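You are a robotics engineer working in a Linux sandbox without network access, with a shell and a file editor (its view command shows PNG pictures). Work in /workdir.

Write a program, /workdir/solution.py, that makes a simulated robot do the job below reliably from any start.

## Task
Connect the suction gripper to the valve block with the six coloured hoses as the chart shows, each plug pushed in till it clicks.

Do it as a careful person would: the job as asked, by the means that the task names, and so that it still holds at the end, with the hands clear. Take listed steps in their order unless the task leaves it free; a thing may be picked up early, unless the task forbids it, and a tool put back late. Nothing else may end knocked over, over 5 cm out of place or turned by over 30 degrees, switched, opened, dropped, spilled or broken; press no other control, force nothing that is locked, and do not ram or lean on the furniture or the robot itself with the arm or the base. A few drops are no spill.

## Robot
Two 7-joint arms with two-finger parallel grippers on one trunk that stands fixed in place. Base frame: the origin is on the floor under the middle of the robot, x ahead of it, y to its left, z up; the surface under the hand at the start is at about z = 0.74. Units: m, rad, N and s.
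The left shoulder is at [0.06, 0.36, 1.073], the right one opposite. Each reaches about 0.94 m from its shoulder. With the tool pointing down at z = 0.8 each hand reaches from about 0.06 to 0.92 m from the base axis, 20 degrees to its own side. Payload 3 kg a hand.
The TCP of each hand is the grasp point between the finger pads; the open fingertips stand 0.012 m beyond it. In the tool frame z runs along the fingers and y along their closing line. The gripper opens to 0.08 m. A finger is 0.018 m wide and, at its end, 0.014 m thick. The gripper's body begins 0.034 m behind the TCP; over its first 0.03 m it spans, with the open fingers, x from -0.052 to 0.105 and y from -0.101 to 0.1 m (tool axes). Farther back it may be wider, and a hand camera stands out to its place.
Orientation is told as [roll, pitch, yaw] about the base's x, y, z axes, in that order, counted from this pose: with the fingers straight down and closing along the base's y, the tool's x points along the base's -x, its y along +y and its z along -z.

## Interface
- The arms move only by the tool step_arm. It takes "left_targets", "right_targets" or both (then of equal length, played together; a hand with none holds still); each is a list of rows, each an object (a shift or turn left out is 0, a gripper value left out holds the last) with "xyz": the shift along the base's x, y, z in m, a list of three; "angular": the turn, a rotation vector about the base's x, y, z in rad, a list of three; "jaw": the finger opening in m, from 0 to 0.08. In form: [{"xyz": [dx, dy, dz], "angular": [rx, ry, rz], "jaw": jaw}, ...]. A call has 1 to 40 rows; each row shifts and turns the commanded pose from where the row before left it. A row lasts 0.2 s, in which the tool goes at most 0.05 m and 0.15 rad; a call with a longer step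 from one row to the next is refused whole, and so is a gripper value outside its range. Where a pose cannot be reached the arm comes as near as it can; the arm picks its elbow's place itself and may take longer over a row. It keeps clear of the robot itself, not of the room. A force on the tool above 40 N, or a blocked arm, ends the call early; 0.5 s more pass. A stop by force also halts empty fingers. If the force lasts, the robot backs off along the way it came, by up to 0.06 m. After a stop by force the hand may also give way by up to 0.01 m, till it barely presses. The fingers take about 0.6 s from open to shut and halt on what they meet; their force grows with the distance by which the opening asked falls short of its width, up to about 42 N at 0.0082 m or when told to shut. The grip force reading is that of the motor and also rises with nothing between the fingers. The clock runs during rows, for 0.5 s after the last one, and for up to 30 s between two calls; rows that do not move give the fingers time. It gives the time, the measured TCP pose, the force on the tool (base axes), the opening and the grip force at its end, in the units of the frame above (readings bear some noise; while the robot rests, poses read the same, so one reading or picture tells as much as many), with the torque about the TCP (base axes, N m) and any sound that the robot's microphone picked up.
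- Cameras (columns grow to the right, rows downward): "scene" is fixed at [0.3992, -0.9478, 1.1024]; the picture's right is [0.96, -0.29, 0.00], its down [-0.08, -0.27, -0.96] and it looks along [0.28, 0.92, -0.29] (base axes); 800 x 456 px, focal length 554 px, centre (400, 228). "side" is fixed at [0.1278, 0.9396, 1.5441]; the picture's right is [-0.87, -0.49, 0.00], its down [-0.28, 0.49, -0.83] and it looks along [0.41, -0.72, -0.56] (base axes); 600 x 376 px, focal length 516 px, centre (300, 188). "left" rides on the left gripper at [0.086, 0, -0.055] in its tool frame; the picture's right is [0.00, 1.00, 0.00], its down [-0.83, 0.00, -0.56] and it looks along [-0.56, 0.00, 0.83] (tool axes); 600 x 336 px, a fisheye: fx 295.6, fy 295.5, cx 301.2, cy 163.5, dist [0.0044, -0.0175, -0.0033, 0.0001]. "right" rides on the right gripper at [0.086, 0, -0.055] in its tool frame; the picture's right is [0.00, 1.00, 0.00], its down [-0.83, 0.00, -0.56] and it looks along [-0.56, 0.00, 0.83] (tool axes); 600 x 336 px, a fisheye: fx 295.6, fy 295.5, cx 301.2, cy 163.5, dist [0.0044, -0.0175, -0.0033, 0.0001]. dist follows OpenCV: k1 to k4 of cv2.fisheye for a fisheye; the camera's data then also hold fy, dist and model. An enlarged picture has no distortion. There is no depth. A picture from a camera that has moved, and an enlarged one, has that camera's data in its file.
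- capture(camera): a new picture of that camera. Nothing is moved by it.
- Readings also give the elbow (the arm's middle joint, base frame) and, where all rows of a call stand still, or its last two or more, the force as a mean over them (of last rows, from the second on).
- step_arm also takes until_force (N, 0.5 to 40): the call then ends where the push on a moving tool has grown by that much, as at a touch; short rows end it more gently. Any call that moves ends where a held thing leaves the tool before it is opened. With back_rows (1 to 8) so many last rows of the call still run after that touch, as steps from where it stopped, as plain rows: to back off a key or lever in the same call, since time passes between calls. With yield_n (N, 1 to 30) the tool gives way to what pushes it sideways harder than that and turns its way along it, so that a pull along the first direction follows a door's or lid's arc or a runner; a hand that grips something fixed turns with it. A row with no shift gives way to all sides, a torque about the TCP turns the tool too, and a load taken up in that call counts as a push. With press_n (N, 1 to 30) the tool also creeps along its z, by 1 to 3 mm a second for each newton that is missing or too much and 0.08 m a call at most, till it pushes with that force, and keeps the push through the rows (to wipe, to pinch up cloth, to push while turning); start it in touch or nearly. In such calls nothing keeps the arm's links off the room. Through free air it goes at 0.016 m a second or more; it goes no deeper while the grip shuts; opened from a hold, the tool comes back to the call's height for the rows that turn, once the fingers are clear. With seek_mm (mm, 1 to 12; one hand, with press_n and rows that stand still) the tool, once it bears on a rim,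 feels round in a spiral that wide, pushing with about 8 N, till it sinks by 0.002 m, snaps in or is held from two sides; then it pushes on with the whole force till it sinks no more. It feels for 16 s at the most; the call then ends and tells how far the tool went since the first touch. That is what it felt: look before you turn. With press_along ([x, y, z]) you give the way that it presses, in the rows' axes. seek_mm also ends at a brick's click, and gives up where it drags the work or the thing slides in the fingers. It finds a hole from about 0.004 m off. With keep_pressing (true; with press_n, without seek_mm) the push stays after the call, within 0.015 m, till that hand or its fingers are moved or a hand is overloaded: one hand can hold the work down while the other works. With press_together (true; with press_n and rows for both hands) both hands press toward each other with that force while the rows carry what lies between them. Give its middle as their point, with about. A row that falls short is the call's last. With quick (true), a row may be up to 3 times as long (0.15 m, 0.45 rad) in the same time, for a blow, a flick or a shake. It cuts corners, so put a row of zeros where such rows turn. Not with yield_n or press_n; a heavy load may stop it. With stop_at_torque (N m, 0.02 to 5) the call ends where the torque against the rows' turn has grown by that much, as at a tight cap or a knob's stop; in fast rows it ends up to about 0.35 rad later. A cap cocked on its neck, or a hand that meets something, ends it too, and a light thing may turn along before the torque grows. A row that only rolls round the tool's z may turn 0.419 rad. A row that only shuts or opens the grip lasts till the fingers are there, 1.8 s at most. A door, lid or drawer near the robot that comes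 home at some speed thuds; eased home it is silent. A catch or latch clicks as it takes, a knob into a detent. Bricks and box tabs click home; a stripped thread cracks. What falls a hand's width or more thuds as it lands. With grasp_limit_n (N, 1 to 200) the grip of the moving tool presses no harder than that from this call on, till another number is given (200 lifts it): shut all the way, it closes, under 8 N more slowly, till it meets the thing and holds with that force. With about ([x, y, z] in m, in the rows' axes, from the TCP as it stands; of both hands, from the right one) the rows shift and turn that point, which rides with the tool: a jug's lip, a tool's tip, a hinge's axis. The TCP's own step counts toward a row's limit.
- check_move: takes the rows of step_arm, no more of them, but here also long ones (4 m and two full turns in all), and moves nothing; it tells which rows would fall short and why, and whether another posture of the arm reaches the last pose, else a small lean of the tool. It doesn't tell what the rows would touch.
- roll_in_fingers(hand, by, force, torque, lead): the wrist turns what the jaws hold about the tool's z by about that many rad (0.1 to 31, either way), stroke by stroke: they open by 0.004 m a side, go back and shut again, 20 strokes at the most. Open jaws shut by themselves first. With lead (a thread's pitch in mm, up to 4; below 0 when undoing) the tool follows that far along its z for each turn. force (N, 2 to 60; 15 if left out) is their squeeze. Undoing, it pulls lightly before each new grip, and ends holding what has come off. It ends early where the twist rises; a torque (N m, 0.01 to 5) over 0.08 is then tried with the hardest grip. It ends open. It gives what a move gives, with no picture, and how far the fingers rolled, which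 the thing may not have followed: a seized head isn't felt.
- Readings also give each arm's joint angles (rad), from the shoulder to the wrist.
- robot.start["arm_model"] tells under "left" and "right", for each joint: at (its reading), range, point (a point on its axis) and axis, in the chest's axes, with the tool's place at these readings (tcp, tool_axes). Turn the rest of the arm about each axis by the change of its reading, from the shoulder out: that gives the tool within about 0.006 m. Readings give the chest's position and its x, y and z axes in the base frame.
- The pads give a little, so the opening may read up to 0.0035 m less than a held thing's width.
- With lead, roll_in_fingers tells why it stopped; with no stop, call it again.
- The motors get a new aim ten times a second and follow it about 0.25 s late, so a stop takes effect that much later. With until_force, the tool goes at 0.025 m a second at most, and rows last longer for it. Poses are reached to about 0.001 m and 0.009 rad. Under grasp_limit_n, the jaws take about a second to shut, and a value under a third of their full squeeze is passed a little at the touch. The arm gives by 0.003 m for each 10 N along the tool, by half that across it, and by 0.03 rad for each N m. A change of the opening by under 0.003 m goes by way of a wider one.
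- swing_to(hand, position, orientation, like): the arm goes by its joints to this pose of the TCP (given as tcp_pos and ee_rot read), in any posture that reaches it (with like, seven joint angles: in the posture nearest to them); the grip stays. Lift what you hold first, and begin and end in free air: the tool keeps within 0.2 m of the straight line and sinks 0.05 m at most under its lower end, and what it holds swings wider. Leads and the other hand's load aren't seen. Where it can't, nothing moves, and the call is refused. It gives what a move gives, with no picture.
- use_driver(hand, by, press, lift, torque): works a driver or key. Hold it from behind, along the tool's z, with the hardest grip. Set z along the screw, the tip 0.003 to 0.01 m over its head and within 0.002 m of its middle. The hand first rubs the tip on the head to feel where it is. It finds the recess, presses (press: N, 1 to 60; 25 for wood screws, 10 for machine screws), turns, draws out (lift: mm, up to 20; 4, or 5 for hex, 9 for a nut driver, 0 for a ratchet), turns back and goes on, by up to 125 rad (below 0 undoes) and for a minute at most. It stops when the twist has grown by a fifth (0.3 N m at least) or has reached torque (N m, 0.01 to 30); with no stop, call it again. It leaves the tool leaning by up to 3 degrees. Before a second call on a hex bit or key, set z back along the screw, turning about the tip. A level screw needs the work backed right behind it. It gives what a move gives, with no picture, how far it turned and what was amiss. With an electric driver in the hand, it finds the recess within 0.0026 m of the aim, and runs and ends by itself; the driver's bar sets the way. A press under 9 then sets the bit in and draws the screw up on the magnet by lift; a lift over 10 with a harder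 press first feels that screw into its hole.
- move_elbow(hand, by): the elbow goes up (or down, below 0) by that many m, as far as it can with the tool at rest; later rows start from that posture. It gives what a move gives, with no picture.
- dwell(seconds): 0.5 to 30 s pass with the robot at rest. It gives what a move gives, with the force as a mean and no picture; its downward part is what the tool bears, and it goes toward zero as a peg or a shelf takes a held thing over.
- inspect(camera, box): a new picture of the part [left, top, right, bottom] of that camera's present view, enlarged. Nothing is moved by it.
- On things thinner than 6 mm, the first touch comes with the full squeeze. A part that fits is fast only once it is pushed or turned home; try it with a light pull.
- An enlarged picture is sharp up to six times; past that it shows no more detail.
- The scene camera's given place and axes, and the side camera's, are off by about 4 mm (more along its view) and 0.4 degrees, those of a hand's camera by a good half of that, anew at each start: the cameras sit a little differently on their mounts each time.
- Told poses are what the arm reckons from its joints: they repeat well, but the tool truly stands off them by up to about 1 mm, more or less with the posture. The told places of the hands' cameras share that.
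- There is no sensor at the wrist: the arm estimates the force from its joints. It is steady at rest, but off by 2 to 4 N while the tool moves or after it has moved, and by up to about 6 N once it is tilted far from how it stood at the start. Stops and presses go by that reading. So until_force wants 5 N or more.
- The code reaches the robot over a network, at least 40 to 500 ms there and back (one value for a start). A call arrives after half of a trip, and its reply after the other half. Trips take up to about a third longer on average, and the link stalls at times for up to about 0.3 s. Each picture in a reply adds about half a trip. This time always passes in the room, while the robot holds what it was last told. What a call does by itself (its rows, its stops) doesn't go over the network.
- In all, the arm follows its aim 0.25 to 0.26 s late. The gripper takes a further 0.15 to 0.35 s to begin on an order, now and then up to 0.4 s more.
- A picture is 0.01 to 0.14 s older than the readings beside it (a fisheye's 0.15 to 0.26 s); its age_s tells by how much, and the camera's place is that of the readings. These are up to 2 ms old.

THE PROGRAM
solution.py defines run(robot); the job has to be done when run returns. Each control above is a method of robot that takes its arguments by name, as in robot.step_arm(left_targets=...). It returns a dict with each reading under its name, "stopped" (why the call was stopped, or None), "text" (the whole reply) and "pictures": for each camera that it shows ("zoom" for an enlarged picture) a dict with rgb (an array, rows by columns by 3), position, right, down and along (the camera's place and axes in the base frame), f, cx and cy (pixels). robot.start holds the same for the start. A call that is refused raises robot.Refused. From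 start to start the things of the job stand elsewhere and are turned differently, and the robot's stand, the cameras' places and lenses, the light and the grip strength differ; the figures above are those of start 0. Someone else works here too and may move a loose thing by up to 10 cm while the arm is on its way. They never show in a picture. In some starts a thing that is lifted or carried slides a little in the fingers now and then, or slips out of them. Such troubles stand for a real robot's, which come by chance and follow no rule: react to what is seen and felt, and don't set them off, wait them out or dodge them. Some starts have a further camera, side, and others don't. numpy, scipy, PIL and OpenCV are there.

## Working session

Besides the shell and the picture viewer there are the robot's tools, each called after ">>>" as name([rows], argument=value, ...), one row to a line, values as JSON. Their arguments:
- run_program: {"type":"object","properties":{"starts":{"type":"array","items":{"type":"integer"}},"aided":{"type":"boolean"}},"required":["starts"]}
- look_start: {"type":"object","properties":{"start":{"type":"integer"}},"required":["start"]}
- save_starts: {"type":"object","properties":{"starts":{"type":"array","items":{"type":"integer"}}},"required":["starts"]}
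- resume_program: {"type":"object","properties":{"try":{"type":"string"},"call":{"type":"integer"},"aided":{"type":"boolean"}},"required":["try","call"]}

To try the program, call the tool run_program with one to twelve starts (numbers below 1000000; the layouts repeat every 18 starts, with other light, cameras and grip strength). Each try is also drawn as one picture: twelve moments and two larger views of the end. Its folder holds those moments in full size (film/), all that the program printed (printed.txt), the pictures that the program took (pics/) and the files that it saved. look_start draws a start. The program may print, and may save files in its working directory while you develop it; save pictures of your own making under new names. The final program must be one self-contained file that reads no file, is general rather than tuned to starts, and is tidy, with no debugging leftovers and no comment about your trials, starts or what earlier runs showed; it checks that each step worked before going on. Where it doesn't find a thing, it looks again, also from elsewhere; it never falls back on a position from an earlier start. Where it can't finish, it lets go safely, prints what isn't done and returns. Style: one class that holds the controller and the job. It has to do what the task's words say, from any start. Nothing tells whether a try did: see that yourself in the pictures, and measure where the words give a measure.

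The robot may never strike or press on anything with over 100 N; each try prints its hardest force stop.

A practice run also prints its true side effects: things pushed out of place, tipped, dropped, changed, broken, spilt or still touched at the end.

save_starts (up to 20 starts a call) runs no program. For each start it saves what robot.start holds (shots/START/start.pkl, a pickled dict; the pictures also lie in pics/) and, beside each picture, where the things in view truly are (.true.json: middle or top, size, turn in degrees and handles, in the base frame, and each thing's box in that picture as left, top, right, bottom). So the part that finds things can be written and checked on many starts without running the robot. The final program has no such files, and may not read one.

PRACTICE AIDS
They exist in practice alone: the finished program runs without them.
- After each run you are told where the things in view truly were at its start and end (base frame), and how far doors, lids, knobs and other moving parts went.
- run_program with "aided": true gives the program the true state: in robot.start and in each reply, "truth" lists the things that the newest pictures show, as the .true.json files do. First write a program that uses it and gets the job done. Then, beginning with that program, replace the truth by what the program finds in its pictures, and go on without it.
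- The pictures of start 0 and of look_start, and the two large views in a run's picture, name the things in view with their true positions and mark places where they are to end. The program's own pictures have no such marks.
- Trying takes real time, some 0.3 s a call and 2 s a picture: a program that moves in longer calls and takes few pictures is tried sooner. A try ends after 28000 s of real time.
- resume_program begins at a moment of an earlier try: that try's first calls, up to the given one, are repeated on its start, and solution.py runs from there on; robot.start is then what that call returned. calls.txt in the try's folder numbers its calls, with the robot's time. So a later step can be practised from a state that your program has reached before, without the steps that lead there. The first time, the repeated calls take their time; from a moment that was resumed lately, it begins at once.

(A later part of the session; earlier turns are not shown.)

View /workdir/v/a.png

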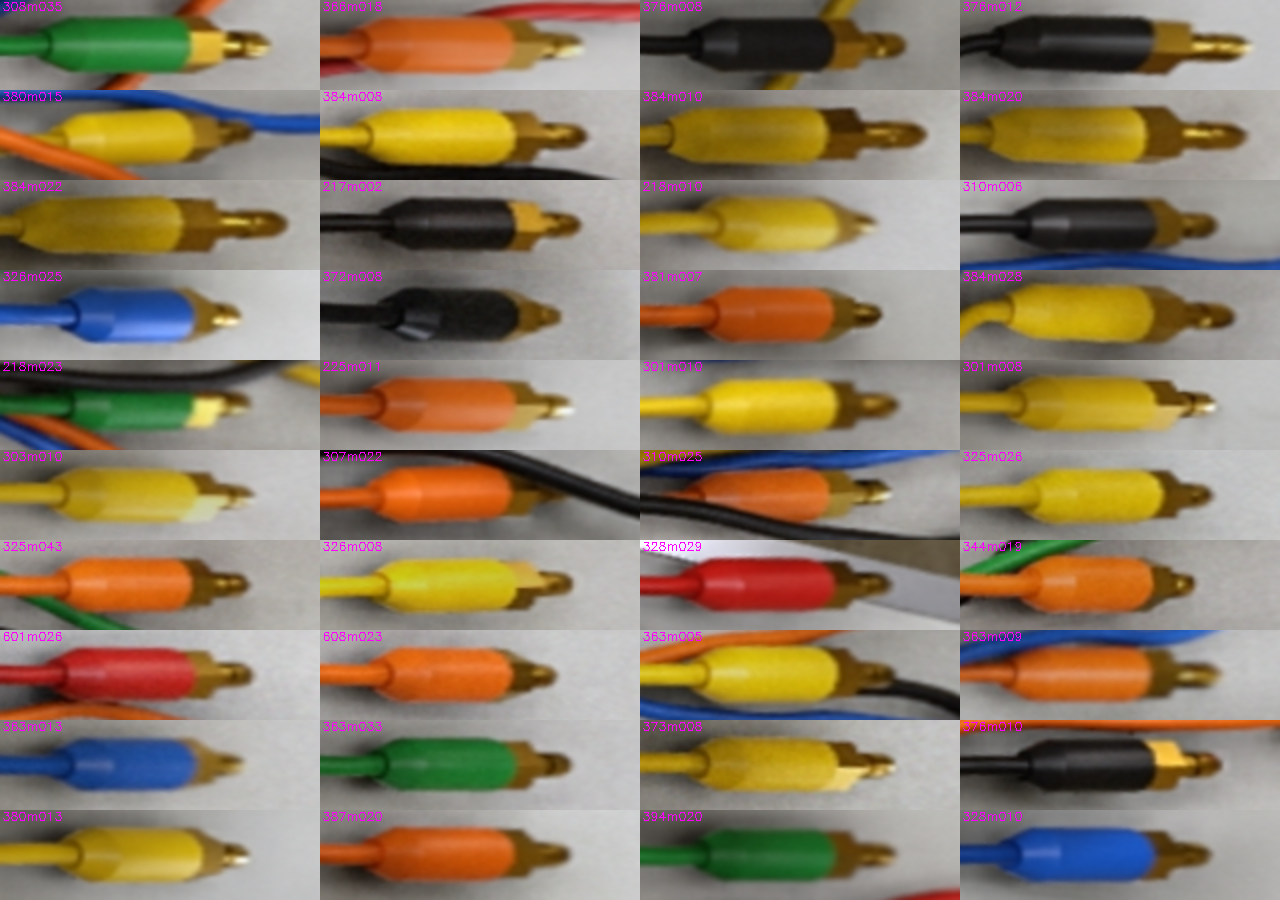

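```bash
cd /workdir && wc -l src/*.py && cat src/d_job.py
```

```text
  217 src/a_geom.py
  477 src/b_vision.py
  269 src/c_plan.py
  556 src/d_job.py
   99 src/z_dev.py
 1618 total
# ---------------------------------------------------------------------------- the job

class Setback(Exception):
    """A step that did not work out; the job goes on from what is then seen."""


class HoseJob:
    """Moves the robot, and keeps what it has found and done."""

    def __init__(self, robot):
        self.robot = robot
        self.reply = robot.start
        self.heard = ""
        self.pose = {hand: np.zeros(6) for hand in HANDS}
        self.axes = {}
        for hand in HANDS:
            self.take_reading(hand)
        chest, chest_axes = np.array(self.reply["chest position"]), np.array(self.reply["chest axes"])
        shoulders = {hand: chest + self.reply["arm_model"][hand]["point"][0] @ chest_axes for hand in HANDS}
        self.site = Record(
            shoulders=shoulders,
            rows={},  # by hand: the row of ports on its side
            face=None,  # the x of the blocks' fronts
            middle=None,  # the y between the two blocks
            ports={},  # by hand and colour: the number of the port
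            solids=[],  # the blocks and the chart
            seated={},  # by (colour, hand): the plugs that have clicked home
            misses=[])  # the colours and places of grips that failed
        self.camera_error = {}
        self.held = {hand: None for hand in HANDS}
        self.failures = dict.fromkeys(COLOURS, 0)
        self.table_view = None

    # ------------------------------------------------------------------------ moving

    def take_reading(self, hand):
        """Counts further moves of a hand from its measured pose."""
        turn = Rotation.from_euler("xyz", self.reply[hand + "_ee_rot"])
        yaw, pitch, lean = turn.as_euler("ZYX")
        self.axes[hand] = turn.as_matrix() @ TOOL_DOWN
        self.pose[hand] = make_pose(self.reply[hand + "_tcp_pos"], wrap(yaw, self.pose[hand][3]), -pitch, lean)

    def listen(self, reply):
        self.heard += " ".join(line for line in reply["text"].splitlines() if line.startswith("heard"))

    def row_to(self, hand, pose, jaw):
        axes = tool_axes(pose)
        row = {"xyz": (pose - self.pose[hand])[:3].tolist(),
               "angular": Rotation.from_matrix(axes @ self.axes[hand].T).as_rotvec().tolist()}
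        self.pose[hand], self.axes[hand] = pose, axes
        return row if jaw is None else {**row, "jaw": float(jaw)}

    def step(self, rows, **options):
        """Sends rows to the hands; tells whether they got to the end. Raises if a hand lost its hold."""
        try:
            self.reply = self.robot.step_arm(**{hand + "_targets": rows[hand] for hand in rows}, **options)
        except self.robot.Refused as refusal:
            for hand in rows:
                self.take_reading(hand)
            raise Setback(f"a move was refused ({refusal})") from refusal
        self.listen(self.reply)
        arrived = not self.reply["stopped"] and all(
            np.linalg.norm(self.pose[hand][:3] - self.reply[hand + "_tcp_pos"]) < 0.02 for hand in rows)
        if not arrived:
            for hand in rows:
                self.take_reading(hand)
        for hand, grip in self.held.items():
            if grip and self.reply[hand + "_width"] < 0.6 * grip.width:
                self.held[hand] = None
                self.set_jaw(hand, 0.02)
                raise Setback(f"the {grip.colour} hose slipped from the {hand} hand")
        return arrived

    def follow(self, paths, pace=0.035, jaws=None, **options):
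        """Leads hands through their waypoints together, pace m a row, or up to a touch if that is asked."""
        legs = [dict(zip(paths, leg)) for leg in zip(*paths.values())]
        while legs:
            rows, room = {hand: [] for hand in paths}, 40
            while legs:
                spans = np.array([goal - self.pose[hand] for hand, goal in legs[0].items()])
                count = min(39, int(np.ceil(max(np.linalg.norm(spans[:, :3], axis=1).max() / pace,
                                                np.linalg.norm(spans[:, 3:], axis=1).max() / 0.11))))
                room -= count + 1
                if room < 0:
                    break
                for hand, goal in legs.pop(0).items():
                    track = [*np.linspace(self.pose[hand], goal, count + 1)[1:], goal]
                    rows[hand] += [self.row_to(hand, pose, (jaws or {}).get(hand)) for pose in track]
            if not self.step(rows, **options) and "until_force" not in options:
                raise Setback(f"a move ended early ({self.reply['stopped'] or 'it fell short'})")

    def go(self, hand, *path, jaw=None, **options):
        self.follow({hand: path}, jaws={hand: jaw}, **options)

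    def go_exactly(self, hand, pose, **options):
        """Goes to a pose in free air and makes up for what the readings then show to be missing."""
        self.go(hand, pose, **options)
        self.take_reading(hand)
        if np.linalg.norm((self.pose[hand] - pose)[:3]) > 0.001 or np.abs(self.pose[hand] - pose)[3:].max() > 0.015:
            self.go(hand, pose)
        self.pose[hand], self.axes[hand] = pose, tool_axes(pose)

    def set_jaw(self, hand, jaw):
        self.step({hand: [{"jaw": float(jaw)}]})

    def travel(self, targets, **options):
        """Moves hands to these poses over the blocks; an empty hand that is in the way steps aside."""
        for hand in set(HANDS) - set(targets):
            if not self.held[hand] and not hands_apart({**self.pose, **targets}):
                targets = {**targets, hand: self.beside(hand, self.survey_pose(hand), targets[OTHER[hand]])}
        paths = {}
        for hand, target in targets.items():
            start, end = (at_height(pose, max(pose[2], TRAVEL_HEIGHT)) for pose in (self.pose[hand], target))
            midway = (start + end) / 2
            if any(gap_to(hand_points(pose), self.site.solids) < 0.01 for pose in np.linspace(start, end, 8)):
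                midway[0] = min(midway[0], self.site.face - 0.2)
            paths[hand] = [start, midway, end, target]
        self.follow(paths, **options)

    def unwind(self, hand):
        """Brings an arm whose joints have wound up back to its first posture, with the tool where it is."""
        first = self.robot.start[hand + "_joint angles"]
        if np.abs(np.subtract(self.reply[hand + "_joint angles"], first))[[0, 2, 4]].max() > 1.5:
            with contextlib.suppress(self.robot.Refused):
                self.reply = self.robot.swing_to(hand=hand, position=self.reply[hand + "_tcp_pos"],
                                                 orientation=self.reply[hand + "_ee_rot"], like=first)
                self.take_reading(hand)

    def beside(self, hand, pose, other):
        """The pose, moved outward till it is clear of the other hand."""
        while not hands_apart({hand: pose, OTHER[hand]: other}):
            pose = shifted(pose, [0, 0.02 * SIDE[hand], 0])
        return drawn_in(self.site, hand, pose)

    # ------------------------------------------------------------------------ looking

    def look(self, hand, box=None):
        """A picture from a hand's camera, or an enlarged part of it, with the outlines of both hands."""
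        reply = self.robot.inspect(camera=hand, box=box) if box else self.robot.capture(camera=hand)
        self.listen(reply)
        picture = dict(reply["pictures"]["zoom" if box else hand])
        picture["position"] = picture["position"] + self.camera_error[hand] @ CAMERA_AXES @ self.axes[hand].T
        parts = {name: hand_parts(round(self.reply[name + "_width"], 3)) for name in HANDS}
        outlines = {name: [carried(self.pose[name], part) for part in parts[name]] for name in HANDS}
        picture["hands"] = outlines[hand][:2] + outlines[OTHER[hand]]
        return picture

    def survey_pose(self, hand, view=0):
        """Poses to look at the table from: the front, the ends of the blocks, and nearer the blocks."""
        back, out, yaw, tilt = [(0.274, 0.25, 0.0, 0.0), (-0.04, 0.36, -1.9, -0.1), (0.15, 0.42, 0.0, -0.2)][view]
        place = [self.site.face - back, self.site.middle + SIDE[hand] * out, SURVEY_HEIGHT]
        return drawn_in(self.site, hand, make_pose(place, SIDE[hand] * yaw, tilt))

    def look_from(self, poses):
        """A picture from each of these hands, with its fingers open and out of the way."""
        for hand in list(poses):
            if self.held[OTHER[hand]]:
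                poses[hand] = self.beside(hand, poses[hand], self.pose[OTHER[hand]])
        self.travel(poses, jaws=dict.fromkeys(poses, 0.08))
        return {hand: self.look(hand) for hand in poses}

    def map_of(self, pictures, x_span, y_span, step, *details):
        return top_view(pictures, x_span, y_span, step, [box_corners(box) for box in self.site.solids], *details)

    def survey(self, hands, views=(0,)):
        """A map of the table, from the cameras of these hands."""
        pictures = []
        for view in views:
            pictures += self.look_from({hand: self.survey_pose(hand, view) for hand in hands}).values()
            if view == 0:
                for hand in hands:
                    self.unwind(hand)
        face, middle = self.site.face, self.site.middle
        return self.map_of(pictures, (face - 0.38, face + 0.2), (middle - 0.75, middle + 0.75), 0.0015)

    def port_view(self, hand):
        row = self.site.rows[hand]
        return make_pose(np.array([*row[:2], TRAVEL_HEIGHT]) - 0.06 * ahead(row[2]), row[2], 0.2)

    def find_blocks(self):
        """Finds the port rows, and which of the two blocks is the black suction gripper."""
        site, pictures = self.site, {hand: [self.robot.start["pictures"][hand]] for hand in HANDS}
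        self.camera_error = {hand: np.zeros(3) for hand in HANDS}
        site.solids = [make_box(np.zeros(3), np.eye(3), (0.0, 2.0), (-1.0, 1.0), (0.0, TABLE))]
        for x, out in (0.51, 0.25), (0.58, 0.17), (0.46, 0.35):
            far = self.look_from({hand: make_pose([x, SIDE[hand] * out, SURVEY_HEIGHT]) for hand in HANDS})
            site.rows = spot_ports(far.values())
            near = self.look_from({hand: self.port_view(hand) for hand in HANDS})
            fits = {}
            for hand in HANDS:
                pictures[hand] += [far[hand], near[hand]]
                error = camera_error(pictures[hand])
                near[hand]["position"] = near[hand]["position"] + error @ camera_axes(near[hand])
                fits[hand] = (*fit_ports(near[hand], site.rows[hand]), error)
            if min(score for _, score, _ in fits.values()) > 0.3:
                break
        else:
            raise Setback("the two rows of ports were not found")
        for hand in HANDS:
            site.rows[hand], _, self.camera_error[hand] = fits[hand]
        suction = min(HANDS, key=lambda hand: block_shade(near[hand], site.rows[hand]))
        site.solids = [box for hand in HANDS for box in block_solids(site.rows[hand], hand == suction)]
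        site.face = min(row[0] for row in site.rows.values())
        site.middle = np.mean([row[1] for row in site.rows.values()])
        return suction

    def read_chart(self, suction):
        """Reads which two ports each hose joins; suction is the hand on the lettered block's side."""
        site = self.site
        spans = (site.face, site.face + 0.28), (site.middle - 0.36, site.middle + 0.36)
        for back, rise, aside in (0.15, 0.0, 0.0), (0.08, 0.03, 0.05), (0.2, 0.06, -0.06), (0.1, 0.06, -0.1):
            x, z = site.face - back, SURVEY_HEIGHT + rise
            poses = {hand: make_pose([x, site.middle + SIDE[hand] * 0.17, z], tilt=0.4) for hand in HANDS}
            fits = [find_chart(picture, *spans) for picture in self.look_from(poses).values()]
            chart, _, _ = max(fits, key=lambda fit: fit[2])
            column = chart_points(chart, LETTER_COLUMN, BAR_HEIGHTS)
            y = column[:, 1].mean() + aside
            hand = "left" if y > 0 else "right"
            pose = make_pose([min(x, column[-1, 0] - 0.25), y, z], tilt=0.4)
            picture = self.look_from({hand: drawn_in(site, hand, pose)})[hand]
            chart, colours, clarity = find_chart(picture, *(chart[:2, None] + [[-0.03, 0.03], [-0.04, 0.04]]))
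            middle = project(picture, chart_points(chart, LETTER_COLUMN, BAR_HEIGHTS)).mean(0)
            left, top = np.clip(middle - 80, 0, np.array(picture["rgb"].shape[1::-1]) - 161).astype(int).tolist()
            letters, lead = read_letters(self.look(hand, [left, top, left + 160, top + 160]), chart)
            if clarity > 0.3 and lead > 0.08:
                site.solids.append(chart_solid(chart))
                site.ports = {OTHER[suction]: dict(zip(colours, range(6))), suction: dict(zip(colours, letters))}
                return
        raise Setback("the chart could not be read")

    def plugged(self, colour):
        """The hands whose end of a hose is plugged in."""
        return [hand for hand in HANDS if (colour, hand) in self.site.seated]

    def wanting(self, colour):
        """The hands that have neither taken nor plugged in their end of a hose."""
        return [hand for hand in HANDS if not self.held[hand] and hand not in self.plugged(colour)]

    def loose_ends(self, view, colour, bare=False):
        """The ends of a hose that are not plugged in, each by the empty hand that is to take it.

        With bare, they are given even where no plug can be made out."""
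        hands = self.wanting(colour)
        ends = find_ends(view, colour, [self.pose[hand] for hand in HANDS if self.held[hand]])[:len(hands)]
        if bare and not ends:
            ends = bare_ends(view, colour)
        if len(ends) == 1 and len(hands) == 2:
            ends.append(far_end(colour, ends[0].course))
        return dict(zip(hands, sorted(ends, key=lambda end: -end.place[1])))

    def look_closely(self, hand, grip):
        """The grip as it is best taken, by a picture from just above it; None if there is none near."""
        spans = grip.place[:, None] + [-0.075, 0.075]
        view = self.map_of([self.look(hand)], *spans, 0.0006, TABLE + grip.radius, self.table_view)
        if grip.radius == PLUG_RADIUS:
            plugs = [plug for plug in view.plugs[grip.colour] if distance(plug.middle, grip.place) < 0.04]
            end = hose_end(view, grip.colour, plugs[0], 0.05) if plugs else None
        else:
            end = stretch_near(view, grip.colour, grip.place, grip.heading, grip.slack)
        grips = [near for near in (find_grips(self.site, hand, view, end) if end else [])
                 if abs(near.pose[3] - grip.pose[3]) < 0.8 and near.cost < grip.cost + 1.1
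                 and hands_apart({**self.pose, hand: near.pose})]
        return grips[0] if grips else None

    # ------------------------------------------------------------------------ handling

    def take(self, grips):
< truncated 82 characters > fails stays empty."""
        places = {hand: grip.place for hand, grip in grips.items()}
        try:
            self.travel({hand: shifted(grip.pose, UP * HOVER) for hand, grip in grips.items()},
                        jaws={hand: grip.jaw for hand, grip in grips.items()})
            for hand, planned in grips.items():
                grip = self.look_closely(hand, planned)
                if grip:
                    places[hand] = grip.place
                    self.close_on(hand, grip, grip.pose)
        finally:
            self.site.misses += [(grips[hand].colour, places[hand]) for hand in grips if not self.held[hand]]
        return all(self.held[hand] for hand in grips)

    def close_on(self, hand, grip, pose):
        """Comes down round a plug or hose and shuts the fingers; backs off unless they hold just that."""
        self.go(hand, shifted(pose, UP * 0.04), jaw=grip.jaw)
        self.go_exactly(hand, shifted(pose, UP * 0.02), pace=0.02)
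        self.go(hand, pose, pace=0.002, until_force=8)
        if self.reply[hand + "_tcp_pos"][2] < pose[2] + 0.003:
            self.set_jaw(hand, 0.0)
            grip.width = self.reply[hand + "_width"]
            if (0.01 if grip.ready else 0.001) < grip.width < 2 * grip.radius + 0.0003:
                grip.pose[2] += self.reply[hand + "_tcp_pos"][2] - pose[2]
                self.held[hand] = grip
                return
            self.set_jaw(hand, grip.jaw)
        self.go(hand, shifted(self.pose[hand], UP * HOVER))

    def let_go(self, hand):
        grip, self.held[hand] = self.held[hand], None
        self.set_jaw(hand, 2 * grip.radius + 0.01)
        self.go(hand, at_height(self.pose[hand], TRAVEL_HEIGHT))

    def lifting_paths(self, hands, height):
        """Waypoints that lift a hose straight up, and then clear of the blocks."""
        raised = {hand: at_height(self.pose[hand], max(self.pose[hand][2], height)) for hand in hands}
        back = [min(0.0, self.site.face - 0.08 - min(pose[0] for pose in raised.values())), 0, 0]
        return {hand: [pose, shifted(pose, back)] for hand, pose in raised.items()}

    def draw(self, hand, pose):
        """Pulls the held hose along its length, so that its other plug trails over the table."""
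        self.go(hand, at_height(self.pose[hand], DRAWING_HEIGHT), pose, pace=0.02)

    def relay(self, hand, view):
        """Lifts the whole of the held hose and lays it in front of the blocks, keeping hold of it."""
        path = plan_relaying(self.site, hand, view, self.held[hand], self.pose[hand])
        if path:
            self.make_way(OTHER[hand])
            self.go(hand, at_height(self.pose[hand], max(self.pose[hand][2], DRAWING_HEIGHT)), *path, pace=0.025)

    def lay_out(self, hand):
        """Lays the hand's end of the hose at a free place, and lets go."""
        site, grip = self.site, self.held[hand]
        if behind_blocks(site, self.pose[hand]) and not self.held[OTHER[hand]]:
            self.relay(hand, self.table_view)
        laying = plan_laying(site, hand, self.table_view, self.held, self.pose[hand])
        if not laying:
            return self.lay_down(hand)
        paths = self.lifting_paths(laying, laying[hand][0][2])
        if len(laying) == 1:
            self.make_way(OTHER[hand])
        self.follow({name: paths[name] + laying[name] for name in laying}, pace=0.025)
        self.go(hand, at_height(self.pose[hand], grip.pose[2] + 0.003), pace=0.003, until_force=8)
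        self.let_go(hand)

    def lay_down(self, hand):
        """Lays the hose down below the hand, or as near as there is room."""
        place = self.held[hand].pose.copy()
        place[[0, 1, 3]] = max(self.pose[hand][0], self.site.face - 0.2), *self.pose[hand][[1, 3]]
        place = drawn_in(self.site, hand, shifted(place, UP * 0.003))
        self.travel({hand: shifted(place, UP * 0.03)}, pace=0.025)
        self.go(hand, place, pace=0.003, until_force=8)
        self.let_go(hand)

    def make_way(self, hand):
        self.travel({hand: drawn_in(self.site, hand, shifted(self.survey_pose(hand), [0, SIDE[hand] * 0.2, 0]))})

    def put_down(self):
        """Empties the hands over the table; a hand that cannot lay its hose down in three goes just opens."""
        for hand in HANDS * 3:
            with contextlib.suppress(Setback):
                if self.held[hand]:
                    free = OTHER[hand] in self.wanting(self.held[hand].colour)
                    (self.lay_out if free else self.lay_down)(hand)
        for hand in HANDS:
            with contextlib.suppress(Setback):
                if self.held[hand]:
                    self.let_go(hand)

    def carry_to_ports(self, colour):
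        """Brings the held plugs in front of their ports, high enough to clear the other plugs."""
        site, hands = self.site, [hand for hand in HANDS if self.held[hand]]
        seats = {hand: seat_pose(site, hand, colour, self.held[hand].pose) for hand in hands}
        before = {hand: at_height(shifted(seat, -STANDOFF * ahead(seat[3])), TRAVEL_HEIGHT - 0.04)
                  for hand, seat in seats.items()}
        if len(hands) == 2:
            before["right"] = self.beside("right", before["right"], before["left"])
        else:
            self.make_way(OTHER[hands[0]])
        self.follow({hand: path + [shifted(before[hand], [-0.02, 0, 0.04]), before[hand]]
                     for hand, path in self.lifting_paths(hands, TRAVEL_HEIGHT).items()}, pace=0.025)

    def push_in(self, hand, colour):
        """Pushes the held plug into its port till it clicks, and lets go."""
        seat = seat_pose(self.site, hand, colour, self.held[hand].pose)
        along = ahead(seat[3])
        before = shifted(seat, -STANDOFF * along)
        self.go(hand, at_height(before, self.pose[hand][2]), shifted(before, UP * 0.02), pace=0.025)
        clicks = self.heard.count("snap")
        for seek in 6, 11:
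            self.go_exactly(hand, before, pace=0.012)
            self.go(hand, shifted(seat, 0.014 * along), pace=0.002, until_force=23)
            if self.heard.count("snap") == clicks:
                self.step({hand: [{}] * 3}, press_n=22, seek_mm=seek, press_along=along.tolist())
                self.take_reading(hand)
            if self.heard.count("snap") == clicks:
                # A plug that is pitched in the fingers finds its hole off height, and jams till it is levelled.
                levelling = 0.009 * np.sign(seat[2] - self.pose[hand][2]) * UP
                self.go(hand, shifted(self.pose[hand], 0.013 * along + levelling), pace=0.0015, until_force=28)
            if self.heard.count("snap") > clicks:
                self.site.seated[colour, hand] = plug_solid(port_of(self.site, hand, colour), seat[3])
                return self.let_go(hand)
            self.go(hand, shifted(self.pose[hand], -((self.pose[hand] - before)[:3] @ along) * along), pace=0.01)
        self.held[hand].ready = False
        raise Setback(f"the {colour} plug in the {hand} hand did not click")

    def pull_out(self, hand, colour):
        """Takes a plug out of its port again, so that its hose can be drawn and laid; tells whether it holds it."""
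        grip, other = port_grip(self.site, hand, colour), OTHER[hand]
        seat = seat_pose(self.site, hand, colour, grip.pose)
        targets = {hand: shifted(seat, UP * HOVER)}
        if self.held[other]:
            targets[other] = self.beside(other, self.pose[other], seat)
        self.travel(targets, jaws={hand: grip.jaw})
        self.close_on(hand, grip, seat)
        if not self.held[hand]:
            return False
        self.go(hand, shifted(seat, -0.03 * ahead(seat[3])), pace=0.002, until_force=20)
        if distance(self.pose[hand], seat) < 0.02:
            self.let_go(hand)
            return False
        del self.site.seated[colour, hand]
        self.go(hand, at_height(self.pose[hand], DRAWING_HEIGHT), pace=0.02)
        return True

    def plug_in(self, colour):
        """Pushes in the held plugs, the one with the less certain grip first."""
        self.carry_to_ports(colour)
        for hand in sorted((hand for hand in HANDS if self.held[hand]), key=lambda hand: -self.held[hand].cost):
            self.push_in(hand, colour)
            if self.held[OTHER[hand]]:
                self.make_way(hand)

    def connect(self, colour, ends):
        """Gets each loose plug of a hose into a hand, and pushes them in.

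        While one hand holds its plug, it draws the hose till the other plug lies where it can be taken.
        After every third snag it lifts the whole hose and lays it anew; no risky grip is tried before that."""
        view, draws, snags = self.table_view, 0, 0
        for _ in range(MOST_STEPS):
            if colour not in self.unfinished():
                return
            busy = {hand: self.pose[hand] for hand in HANDS if self.held[hand]}
            unready = [hand for hand in busy if not self.held[hand].ready]
            try:
                if not unready and not self.wanting(colour):
                    return self.plug_in(colour)
                if self.plugged(colour) and snags % 2 == 0:
                    view = None
                    snags += not self.pull_out(*self.plugged(colour), colour)
                    continue
                if unready:
                    view = None
                    self.lay_out(unready[0])
                    continue
                if not view:
                    view = self.survey(self.wanting(colour), views=(0, 2) if snags % 2 else (0,))
                    ends = self.loose_ends(view, colour)
                ends = {hand: end for hand, end in ends.items() if hand not in busy}
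                grips = choose_grips(self.site, view, ends, busy, CROSSED_COST if busy and snags < 3 else HOPELESS_COST)
                goal, cost = None, np.inf
                if busy:
                    (holder, pose), = busy.items()
                    goal, cost = plan_drawing(self.site, holder, view, ends.get(OTHER[holder]), pose)
                if draws < 4 + snags and cost < min((grip.cost for grip in grips.values()), default=np.inf):
                    view, draws = None, draws + 1
                    self.draw(holder, goal)
                elif not grips or not self.take(grips):
                    snags += 1
                    if busy and snags % 3 == 0:
                        self.relay(holder, view)
                    view = None
            except Setback as setback:
                print(f"Trying again: {setback}.")
                view = None
            if snags > (10 if any(self.held.values()) else 4):
                break
        raise Setback(f"the plugs of the {colour} hose could not be got at")

    def bring_in(self, ends):
        """Lays an end that hangs over the edge on the table; tells whether there was one to take."""
        hanging = [(hand, end) for hand, end in ends.items() if overhangs(self.table_view, end)]
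        grips = choose_grips(self.site, self.table_view, dict(hanging[:1]), {})
        if grips and self.take(grips):
            self.lay_out(*grips)
        return bool(grips)

    # ------------------------------------------------------------------------ the whole

    def unfinished(self):
        return [colour for colour in COLOURS if len(self.plugged(colour)) < 2]

    def half_done(self):
        return [colour for colour in COLOURS if len(self.plugged(colour)) == 1]

    def hose_cost(self, colour, ends):
        """Low for a hose that is easy to take and lies on top, near the blocks or at the table's edge."""
        view = self.table_view
        grips = choose_grips(self.site, view, ends, {})
        if not grips:
            return np.inf
        first = max(ends.values(), key=lambda end: end.trust)
        effort = sum(grips[hand].cost if hand in grips else 1.5 for hand in ends)
        depth = self.site.face - np.percentile(first.course[:, 0], [50, 100]).mean()
        cover = len(lying_on(view, first) & set(self.unfinished()))
        urgency = (4 * (look_up(view, view.inland, first.course).min() < 0.02)
                   + 6 * any(overhangs(view, end) for end in ends.values()))
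        return 0.3 * effort + 30 * depth + 0.8 * cover + 2.5 * self.failures[colour] - urgency

    def next_hose(self):
        """The hose to do next, and its loose ends; looks from more places while some hose is not seen."""
        for views in (0,), (0, 1), (0, 2):
            self.table_view = view = self.survey(HANDS, views)
            if self.half_done():
                return self.half_done()[0], {}
            found = {colour: self.loose_ends(view, colour, bare=2 in views) for colour in self.unfinished()}
            costs = {colour: self.hose_cost(colour, ends) for colour, ends in found.items()}
            colour = min(costs, key=costs.get)
            if costs[colour] < np.inf and (all(found.values()) or len(views) > 1):
                return colour, found[colour]
        self.site.misses.clear()
        raise Setback("no loose hose was found that can be taken")

    def check_ports(self):
        """Looks at all ports, and takes a plug off the list if neither of two views shows it pushed home."""
        site, self.heard = self.site, ""
        doubted = list(site.seated)
        for aside in 0.0, 0.04:
            poses = {hand: shifted(self.port_view(hand), [0, SIDE[hand] * aside, 0]) for hand in HANDS}
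            shown = {hand: plugs_shown(picture, site.rows[hand], site.ports[hand])
                     for hand, picture in self.look_from(poses).items()}
            doubted = [(colour, hand) for colour, hand in doubted if shown[hand][colour] < 0.7]
            if not doubted:
                return
        for plug in doubted:
            del site.seated[plug]

    def run(self):
        patience, rescues = PATIENCE, 0
        while self.unfinished() and patience > 0:
            colour = None
            try:
                if not self.site.ports:
                    self.read_chart(self.find_blocks())
                if "pop" in self.heard or self.half_done():
                    self.check_ports()
                colour, ends = self.next_hose()
                if rescues < 4 and self.bring_in(ends):
                    rescues += 1
                else:
                    self.connect(colour, ends)
                if not self.unfinished():
                    self.check_ports()
            except Setback as setback:
                print(f"Trying again: {setback}.")
                if colour:
                    self.failures[colour] += 1
                self.put_down()
            patience -= 1 if colour else 5
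        if self.site.ports:
            with contextlib.suppress(Setback):
                self.travel({hand: self.survey_pose(hand) for hand in HANDS})
        left = self.unfinished()
        print("Not connected: " + ", ".join(left) + "." if left else "All six hoses are connected.")


def run(robot):
    HoseJob(robot).run()
```

```bash
cd /workdir && cat src/c_plan.py
```

```text
# ---------------------------------------------------------------------------- grips

def within_reach(site, hand, pose, margin):
    axis = tool_axes(pose)[:, 2]
    arm = pose[:3] - WRIST_BACK * axis - site.shoulders[hand]
    along = arm @ axis
    aside = np.linalg.norm(arm - along * axis) - WRIST_ASIDE
    turn = np.degrees(SIDE[hand] * (pose[3] - bearing(arm)))
    return np.hypot(along, aside) < WRIST_REACH - margin and -195 < turn < 131


def possible(site, hand, pose, jaw=0.03, margin=0.004):
    """Whether a hand reaches a pose and keeps clear of the blocks, their plugs and the chart there."""
    return (within_reach(site, hand, pose, min(margin, 0.008))
            and gap_to(hand_points(pose, jaw), [*site.solids, *site.seated.values()]) > margin)


def drawn_in(site, hand, pose, most=0.3):
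    """The pose, brought as much nearer to the robot as is needed for it to be possible."""
    nearer = [shifted(pose, [-back, 0, 0]) for back in np.arange(0, most, 0.01)]
    return next((pose for pose in nearer if possible(site, hand, pose, margin=0.01)), nearer[-1])


def port_of(site, hand, colour):
    return port_places(site.rows[hand])[site.ports[hand][colour]]


def behind_blocks(site, place):
    return place[0] > site.face + 0.05


def overhangs(view, end):
    """Whether this end of a hose has left the table, or nearly."""
    course = end.course[:int(0.25 / TRACE_STEP)]
    shown = course[look_up(view, view.layers[end.colour], course) > 0.5]
    places = np.vstack([shown, end.place]) if end.plug else shown
    return bool((look_up(view, view.inland, places) < 0.006).any())


def grip_pose(spot, yaw, tilt, lean=0.0):
    """The pose that points at a spot on a plug or hose, with the fingertips spot.lift over the table."""
    pose = make_pose([*spot.place, TABLE + spot.radius], yaw, tilt, lean)
    axis, lowest = tool_axes(pose)[:, 2], hand_points(pose, spot.jaw)[:, 2].min()
    return shifted(pose, axis * (TABLE + spot.lift - lowest) / axis[2])


def seat_pose(site, hand, colour, pose):
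    """Where a hand stands when the plug that it took from the table at this pose has clicked home."""
    yaw = site.rows[hand][2]
    seat = make_pose(port_of(site, hand, colour) - (SEATED + GRIP_BACK) * ahead(yaw), yaw, pose[4])
    axis = tool_axes(seat)[:, 2]
    return shifted(seat, axis * (pose[2] - TABLE - PLUG_RADIUS) / axis[2])


def ready_pose(site, hand, colour, spot):
    """A pose that takes a plug at this spot so that it can be pushed in as it is held, or None."""
    for skew, tilt in itertools.product(spot.skews, (0.1,) if spot.lift == SHALLOW else READY_TILTS):
        pose = grip_pose(spot, wrap(spot.heading, SIDE[hand] * np.pi / 2) + skew, tilt)
        if (possible(site, hand, pose, spot.jaw, spot.margin) and not behind_blocks(site, spot.place)
                and possible(site, hand, seat_pose(site, hand, colour, pose), margin=0)):
            return pose
    return None


def port_grip(site, hand, colour):
    """A grip for a plug that is in its port; its pose is the one that would hold it so on the table."""
    grip = Record(colour=colour, place=port_of(site, hand, colour)[:2], heading=site.rows[hand][2], jaw=0.024,
                  radius=PLUG_RADIUS, lift=DEEP, slack=GRIP_BACK, cost=0.0, ready=True)
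    poses = [grip_pose(grip, grip.heading, tilt) for tilt in READY_TILTS]
    grip.pose = max(poses, key=lambda pose: possible(site, hand, seat_pose(site, hand, colour, pose), margin=0))
    return grip


def carrying_poses(site, hand, spot):
    """The poses that take a hose or plug at this spot, with the camera on either side."""
    tilts = (0.0, 0.2, -0.2, -0.5, -0.8) if spot.radius == PLUG_RADIUS else (0.0, 0.2, -0.2)
    leans = (0.0, 0.12, -0.12, 0.22, -0.22) if spot.lift == DEEP and behind_blocks(site, spot.place) else (0.0,)
    for yaw in wrap(spot.heading, SIDE[hand] * np.pi / 2) - SIDE[hand] * np.array([0.0, np.pi]):
        poses = (grip_pose(spot, yaw + skew, tilt, lean) for skew in spot.skews for lean in leans for tilt in tilts)
        yield from itertools.islice((pose for pose in poses if possible(site, hand, pose, spot.jaw, spot.margin)), 1)


def hose_places(end, most):
    """Places on a hose up to most from its plug, with the heading and the length to the plug's middle."""
    slacks = end.slack + TRACE_STEP * np.arange(len(end.course))
    usable = (slacks > PLUG_HALF + 0.014) & (slacks < most)
    return end.course[usable], bearing(-np.gradient(end.course, axis=0))[usable], slacks[usable]


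def finger_spots(site, view, colour, places, headings, slacks, radius, lift):
    """Those of the places where fingers can come down round a thing of this radius, each with its cost.

    A close map is taken at its word; a far one leaves more margin to the blocks, and less to other hoses.
    A place where a grip has failed costs more, and wants more margin."""
    if not len(places):
        return

    def values(layer, *spans):
        return look_up(view, layer, local_points(places, headings, lattice(*spans, step=0.003)))

    close = view.step < 0.001
    loops = np.max([0 * view.things, *(view.strands[name] for name, _ in site.seated if name != colour)], 0)
    things = view.bulky if lift == SHALLOW else np.maximum(view.things, cv2.dilate(loops, disc(0.003 / view.step)))
    own = np.maximum(view.layers[colour], view.layers["brass"] * (slacks[0] < PLUG_HALF))
    shown = values(cv2.dilate(own, disc(0.0015 / view.step)), (-0.007, 0.007), (0, 0)).min(1) > 0.45
    crossed = values(loops, (-0.008, 0.024), (-0.011, 0.011)).max(1) > 0.55
    spares = side_room(view, things, places, headings, radius) + 1.5 * view.step - FINGER_THICKNESS
    roomy = spares.min(1) > (-0.005 if lift == SHALLOW else 0.001 if close else -0.001)
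    for k in np.flatnonzero(shown & roomy & (look_up(view, view.inland, places) > 0.008)):
        gaps = np.clip(spares[k] / 2, 0.0018, 0.006)
        cost = 0.5 * ramp(spares[k], 0.007, 0.002).max() + 2.0 * ramp(spares[k], 0.002, -0.005).max()
        misses = sum(name == colour and distance(place, places[k]) < 0.015 for name, place in site.misses)
        yield Record(index=k, place=places[k] + (gaps[0] - gaps[1]) / 2 * unit(headings[k] + np.pi / 2),
                     heading=headings[k], jaw=2 * radius + gaps.sum(), radius=radius, lift=lift, slack=slacks[k],
                     margin=(0.001 if close else 0.005) + 0.004 * misses, skews=(0.0, 0.12, -0.12) if close else (0.0,),
                     cost=cost + 0.3 * (lift == SHALLOW) + CROSSED_COST * crossed[k] + 1.5 * misses)


def find_grips(site, hand, view, end, most_slack=0.4):
    """The ways in which a hand can take one end of a hose, the best first.

    slack is the length of hose from the fingers to the plug's middle, and heading the way to it.
    With a ready grip the plug can be pushed in; any other only serves to lay the plug elsewhere."""
    spots = list(finger_spots(site, view, end.colour, *hose_places(end, most_slack), HOSE_RADIUS, 0.0))
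    if end.plug:
        for lift, slack in itertools.product((DEEP, SHALLOW), (GRIP_BACK, -NOSE)):
            place = end.plug.middle - slack * unit(end.plug.heading)
            spots += finger_spots(site, view, end.colour, place[None], [end.plug.heading], [slack], PLUG_RADIUS, lift)
    grips = []
    for spot in spots:
        ready = ready_pose(site, hand, end.colour, spot) if spot.slack == GRIP_BACK else None
        for pose in [ready] if ready is not None else carrying_poses(site, hand, spot):
            grip = Record(**vars(spot), colour=end.colour, pose=pose, ready=ready is not None)
            grip.cost += 0.0 if grip.ready else 1.6 + 9 * abs(spot.slack) + 0.5 * np.abs(pose[4:]).sum()
            grips.append(grip)
    return sorted(grips, key=lambda grip: grip.cost)


def choose_grips(site, view, ends, busy, most_cost=HOPELESS_COST):
    """The best grip on these ends beside a busy hand's pose, by hand; both plugs, if both are easy."""
    most_slack = 0.25 if busy else 0.4
    offers = [(hand, grip) for hand, end in ends.items() for grip in find_grips(site, hand, view, end, most_slack)]
    grips, poses = {}, dict(busy)
    for hand, grip in sorted(offers, key=lambda offer: offer[1].cost):
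        if hand not in poses and grip.cost < (1.2 if grips else most_cost) and hands_apart({**poses, hand: grip.pose}):
            grips[hand], poses[hand] = grip, grip.pose
    return grips


# ---------------------------------------------------------------------------- moving a plug by its hose

def plan_drawing(site, hand, view, end, pose):
    """Where a hand that stands at pose draws the hose, so that the other can take this end; and the cost.

    Where no good place is seen, the end is drawn to the middle of the table; but not one that overhangs,
    which would slide along the edge and sweep other hoses off."""
    if end and overhangs(view, end):
        return None, np.inf
    farthest = np.array([np.clip(pose[0], site.face - 0.17, site.face - 0.07), site.middle + SIDE[hand] * 0.61])
    goals = [(farthest, SIDE[hand] * np.pi / 2, 3.0)] if SIDE[hand] * (farthest[1] - pose[1]) > 0.02 else []
    if end:
        places, headings, slacks = hose_places(end, 0.5)
        pulls = bearing(farthest - places)
        headings = pulls + np.pi + wrap(headings - pulls - np.pi) / 2
        costs = np.full(len(places), 3.0)
        for lift in DEEP, SHALLOW:
            for spot in finger_spots(site, view, end.colour, places, headings, slacks, PLUG_RADIUS, lift):
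                if spot.cost < costs[spot.index] and ready_pose(site, OTHER[hand], end.colour, spot) is not None:
                    costs[spot.index] = spot.cost
        costs = np.maximum(costs, ndimage.gaussian_filter1d(costs, 2.5, mode="nearest")) + 0.5 * slacks
        span = max(DRAWN_SPAN, (distance(pose, end.place) - GRIP_BACK) * (pose[2] > TABLE + 0.05))
        goals += [(place + span * unit(pull), pull, cost)
                  for place, pull, cost in zip(places, pulls, costs) if cost < 2.5]
    for place, pull, cost in sorted(goals, key=lambda goal: goal[2]):
        goal = make_pose([*place, DRAWING_HEIGHT], wrap(pull, SIDE[hand] * np.pi / 2), pose[4])
        if abs(place[1] - site.middle) < 0.635 and possible(site, hand, goal):
            return goal, 0.8 + cost
    return None, np.inf


def free_spots(site, hand, view, grip, wanted, turns):
    """Places and headings at which a hand can take a plug anew, the roomiest and handiest first.

    wanted is the best distance from the middle of the table, and turns are outward from the base's x."""
    others = np.max([layer for name, layer in view.layers.items() if name not in (grip.colour, "brass")], 0)
    taken = cv2.morphologyEx((others > 0.55).astype(np.uint8), cv2.MORPH_OPEN, np.ones((2, 2), np.uint8)) > 0
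    room = ndimage.distance_transform_edt(~taken & view.seen) * view.step
    places = lattice((site.face - 0.22, site.face + 0.02), (site.middle - 0.62, site.middle + 0.62), step=0.02)
    outward = SIDE[hand] * (places[:, 1] - site.middle)
    need = 0.035 + 0.12 * grip.slack
    spots = []
    for turn in np.radians(turns):
        heading = SIDE[hand] * turn
        along = local_points(places, heading, lattice((-0.04, 0.02), (0, 0), step=0.02))
        inland = look_up(view, view.inland, along).min(1)
        scores = (3 * np.minimum(look_up(view, room, along).min(1) / need, 1) - 0.3 * abs(turn - np.pi / 2)
                  - 1.5 * np.abs(outward - wanted) - 3 * np.abs(places[:, 0] - site.face + 0.13)
                  - ramp(inland, 0.12, 0.05))
        inside = (inland > need + 0.015) & (outward > -0.08)
        spots += [(score, place, heading) for score, place in zip(scores[inside], places[inside])]
    return [Record(place=place, heading=heading, jaw=0.03, radius=PLUG_RADIUS, lift=DEEP, skews=(0.0,),
                   margin=0.6 * need) for _, place, heading in sorted(spots, key=lambda spot: -spot[0])]


def turned_yaw(hand, grip, heading):
    """The yaw at which a hand holds its end of the hose so that the plug points along heading."""
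    return grip.pose[3] + heading - wrap(grip.heading, SIDE[hand] * np.pi / 2)


def laying_path(hand, grip, spot):
    """Waypoints that let a plug down at a spot and lay its hose straight behind it, up to the fingers."""
    back = -ahead(spot.heading) * grip.slack
    foot = np.array([*spot.place, grip.pose[2]])
    arc = [foot + back * np.cos(angle) + UP * (grip.slack * np.sin(angle) + 0.02) for angle in (0.9, 0.6, 0.3, 0.0)]
    top = [*arc[0][:2], np.clip(TABLE + grip.slack + 0.05, DRAWING_HEIGHT, TABLE + 0.32)]
    return [make_pose(point, turned_yaw(hand, grip, spot.heading), grip.pose[4]) for point in [top, *arc]]


def following_path(site, hand, grip, path, span):
    """Waypoints for a hand that holds the same hose, span along it from the hand that goes by path."""
    yaw = turned_yaw(hand, grip, SIDE[hand] * np.pi / 2)
    x = np.clip(path[-1][0], site.face - 0.18, site.face - 0.12)
    places = [[x, pose[1] + SIDE[hand] * 0.92 * span, max(pose[2], TABLE + 0.08)] for pose in path]
    return [drawn_in(site, hand, make_pose(place, yaw, grip.pose[4]), 0.08) for place in places]


def plan_laying(site, hand, view, held, pose):
    """The paths by which a hand that stands at pose lays its plug where it can take it anew, or None."""
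    grip, other = held[hand], OTHER[hand]
    wanted = np.clip(SIDE[hand] * (pose[1] - site.middle) + grip.slack, 0.38, 0.52)
    for spot in free_spots(site, hand, view, grip, wanted, (90, 65, 115, 35, 0)):
        paths = {hand: laying_path(hand, grip, spot)}
        if ready_pose(site, hand, grip.colour, spot) is None:
            continue
        if held[other]:
            span = HOSE_LENGTH + 2 * PLUG_HALF - grip.slack - held[other].slack
            paths[other] = following_path(site, other, held[other], paths[hand], span)
        if (all(possible(site, name, pose) for name, path in paths.items() for pose in path)
                and all(hands_apart(dict(zip(paths, leg))) for leg in zip(*paths.values()))):
            return paths
    return None


def plan_relaying(site, hand, view, grip, pose):
    """Waypoints from pose that draw a hose out sideways, lift all of it and lay it for the other hand; or None.

    A hose that lies behind the blocks is kept back from them till it hangs: its plug would wedge under one."""
    side, yaw = SIDE[hand], turned_yaw(hand, grip, SIDE[hand] * np.pi / 2)

    def station(x, y, height, more=0.0):
        ease = max(height - 0.1, 0) + more  # a hand reaches farther when it is turned and leant toward the robot
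        return make_pose([x, y, TABLE + height], yaw - side * min(0.6 * ease, 0.33), grip.pose[4], -np.sin(yaw) * ease)

    def stretched(x, out, height):
        poses = [station(x, site.middle + side * out, height, more) for more in np.arange(0, 0.85, 0.1)]
        poses = [drawn_in(site, hand, pose) for pose in poses]
        return max(poses, key=lambda pose: pose[0])

    if behind_blocks(site, pose):
        x, steps = max(pose[0], site.face + 0.115), ((0.52, 0.14), (0.52, 0.28), (0.54, 0.44), (0.56, 0.6))
    else:
        x, steps = pose[0], ((0.6, 0.16), (0.6, 0.5))
    lifting = [stretched(x, out, height) for out, height in steps]
    for spot in free_spots(site, OTHER[hand], view, grip, 0.0, (90,)):
        laying = [station(spot.place[0], spot.place[1] + side * span, height) for span, height in UNREELING]
        if (0.1 < site.face - spot.place[0] < 0.19 and all(possible(site, hand, point, margin=0.01) for point in laying)
                and ready_pose(site, OTHER[hand], grip.colour, spot) is not None):
            return [*lifting, stretched(spot.place[0], 0.53, UNREELING[0, 1]), *laying]
    return None
```

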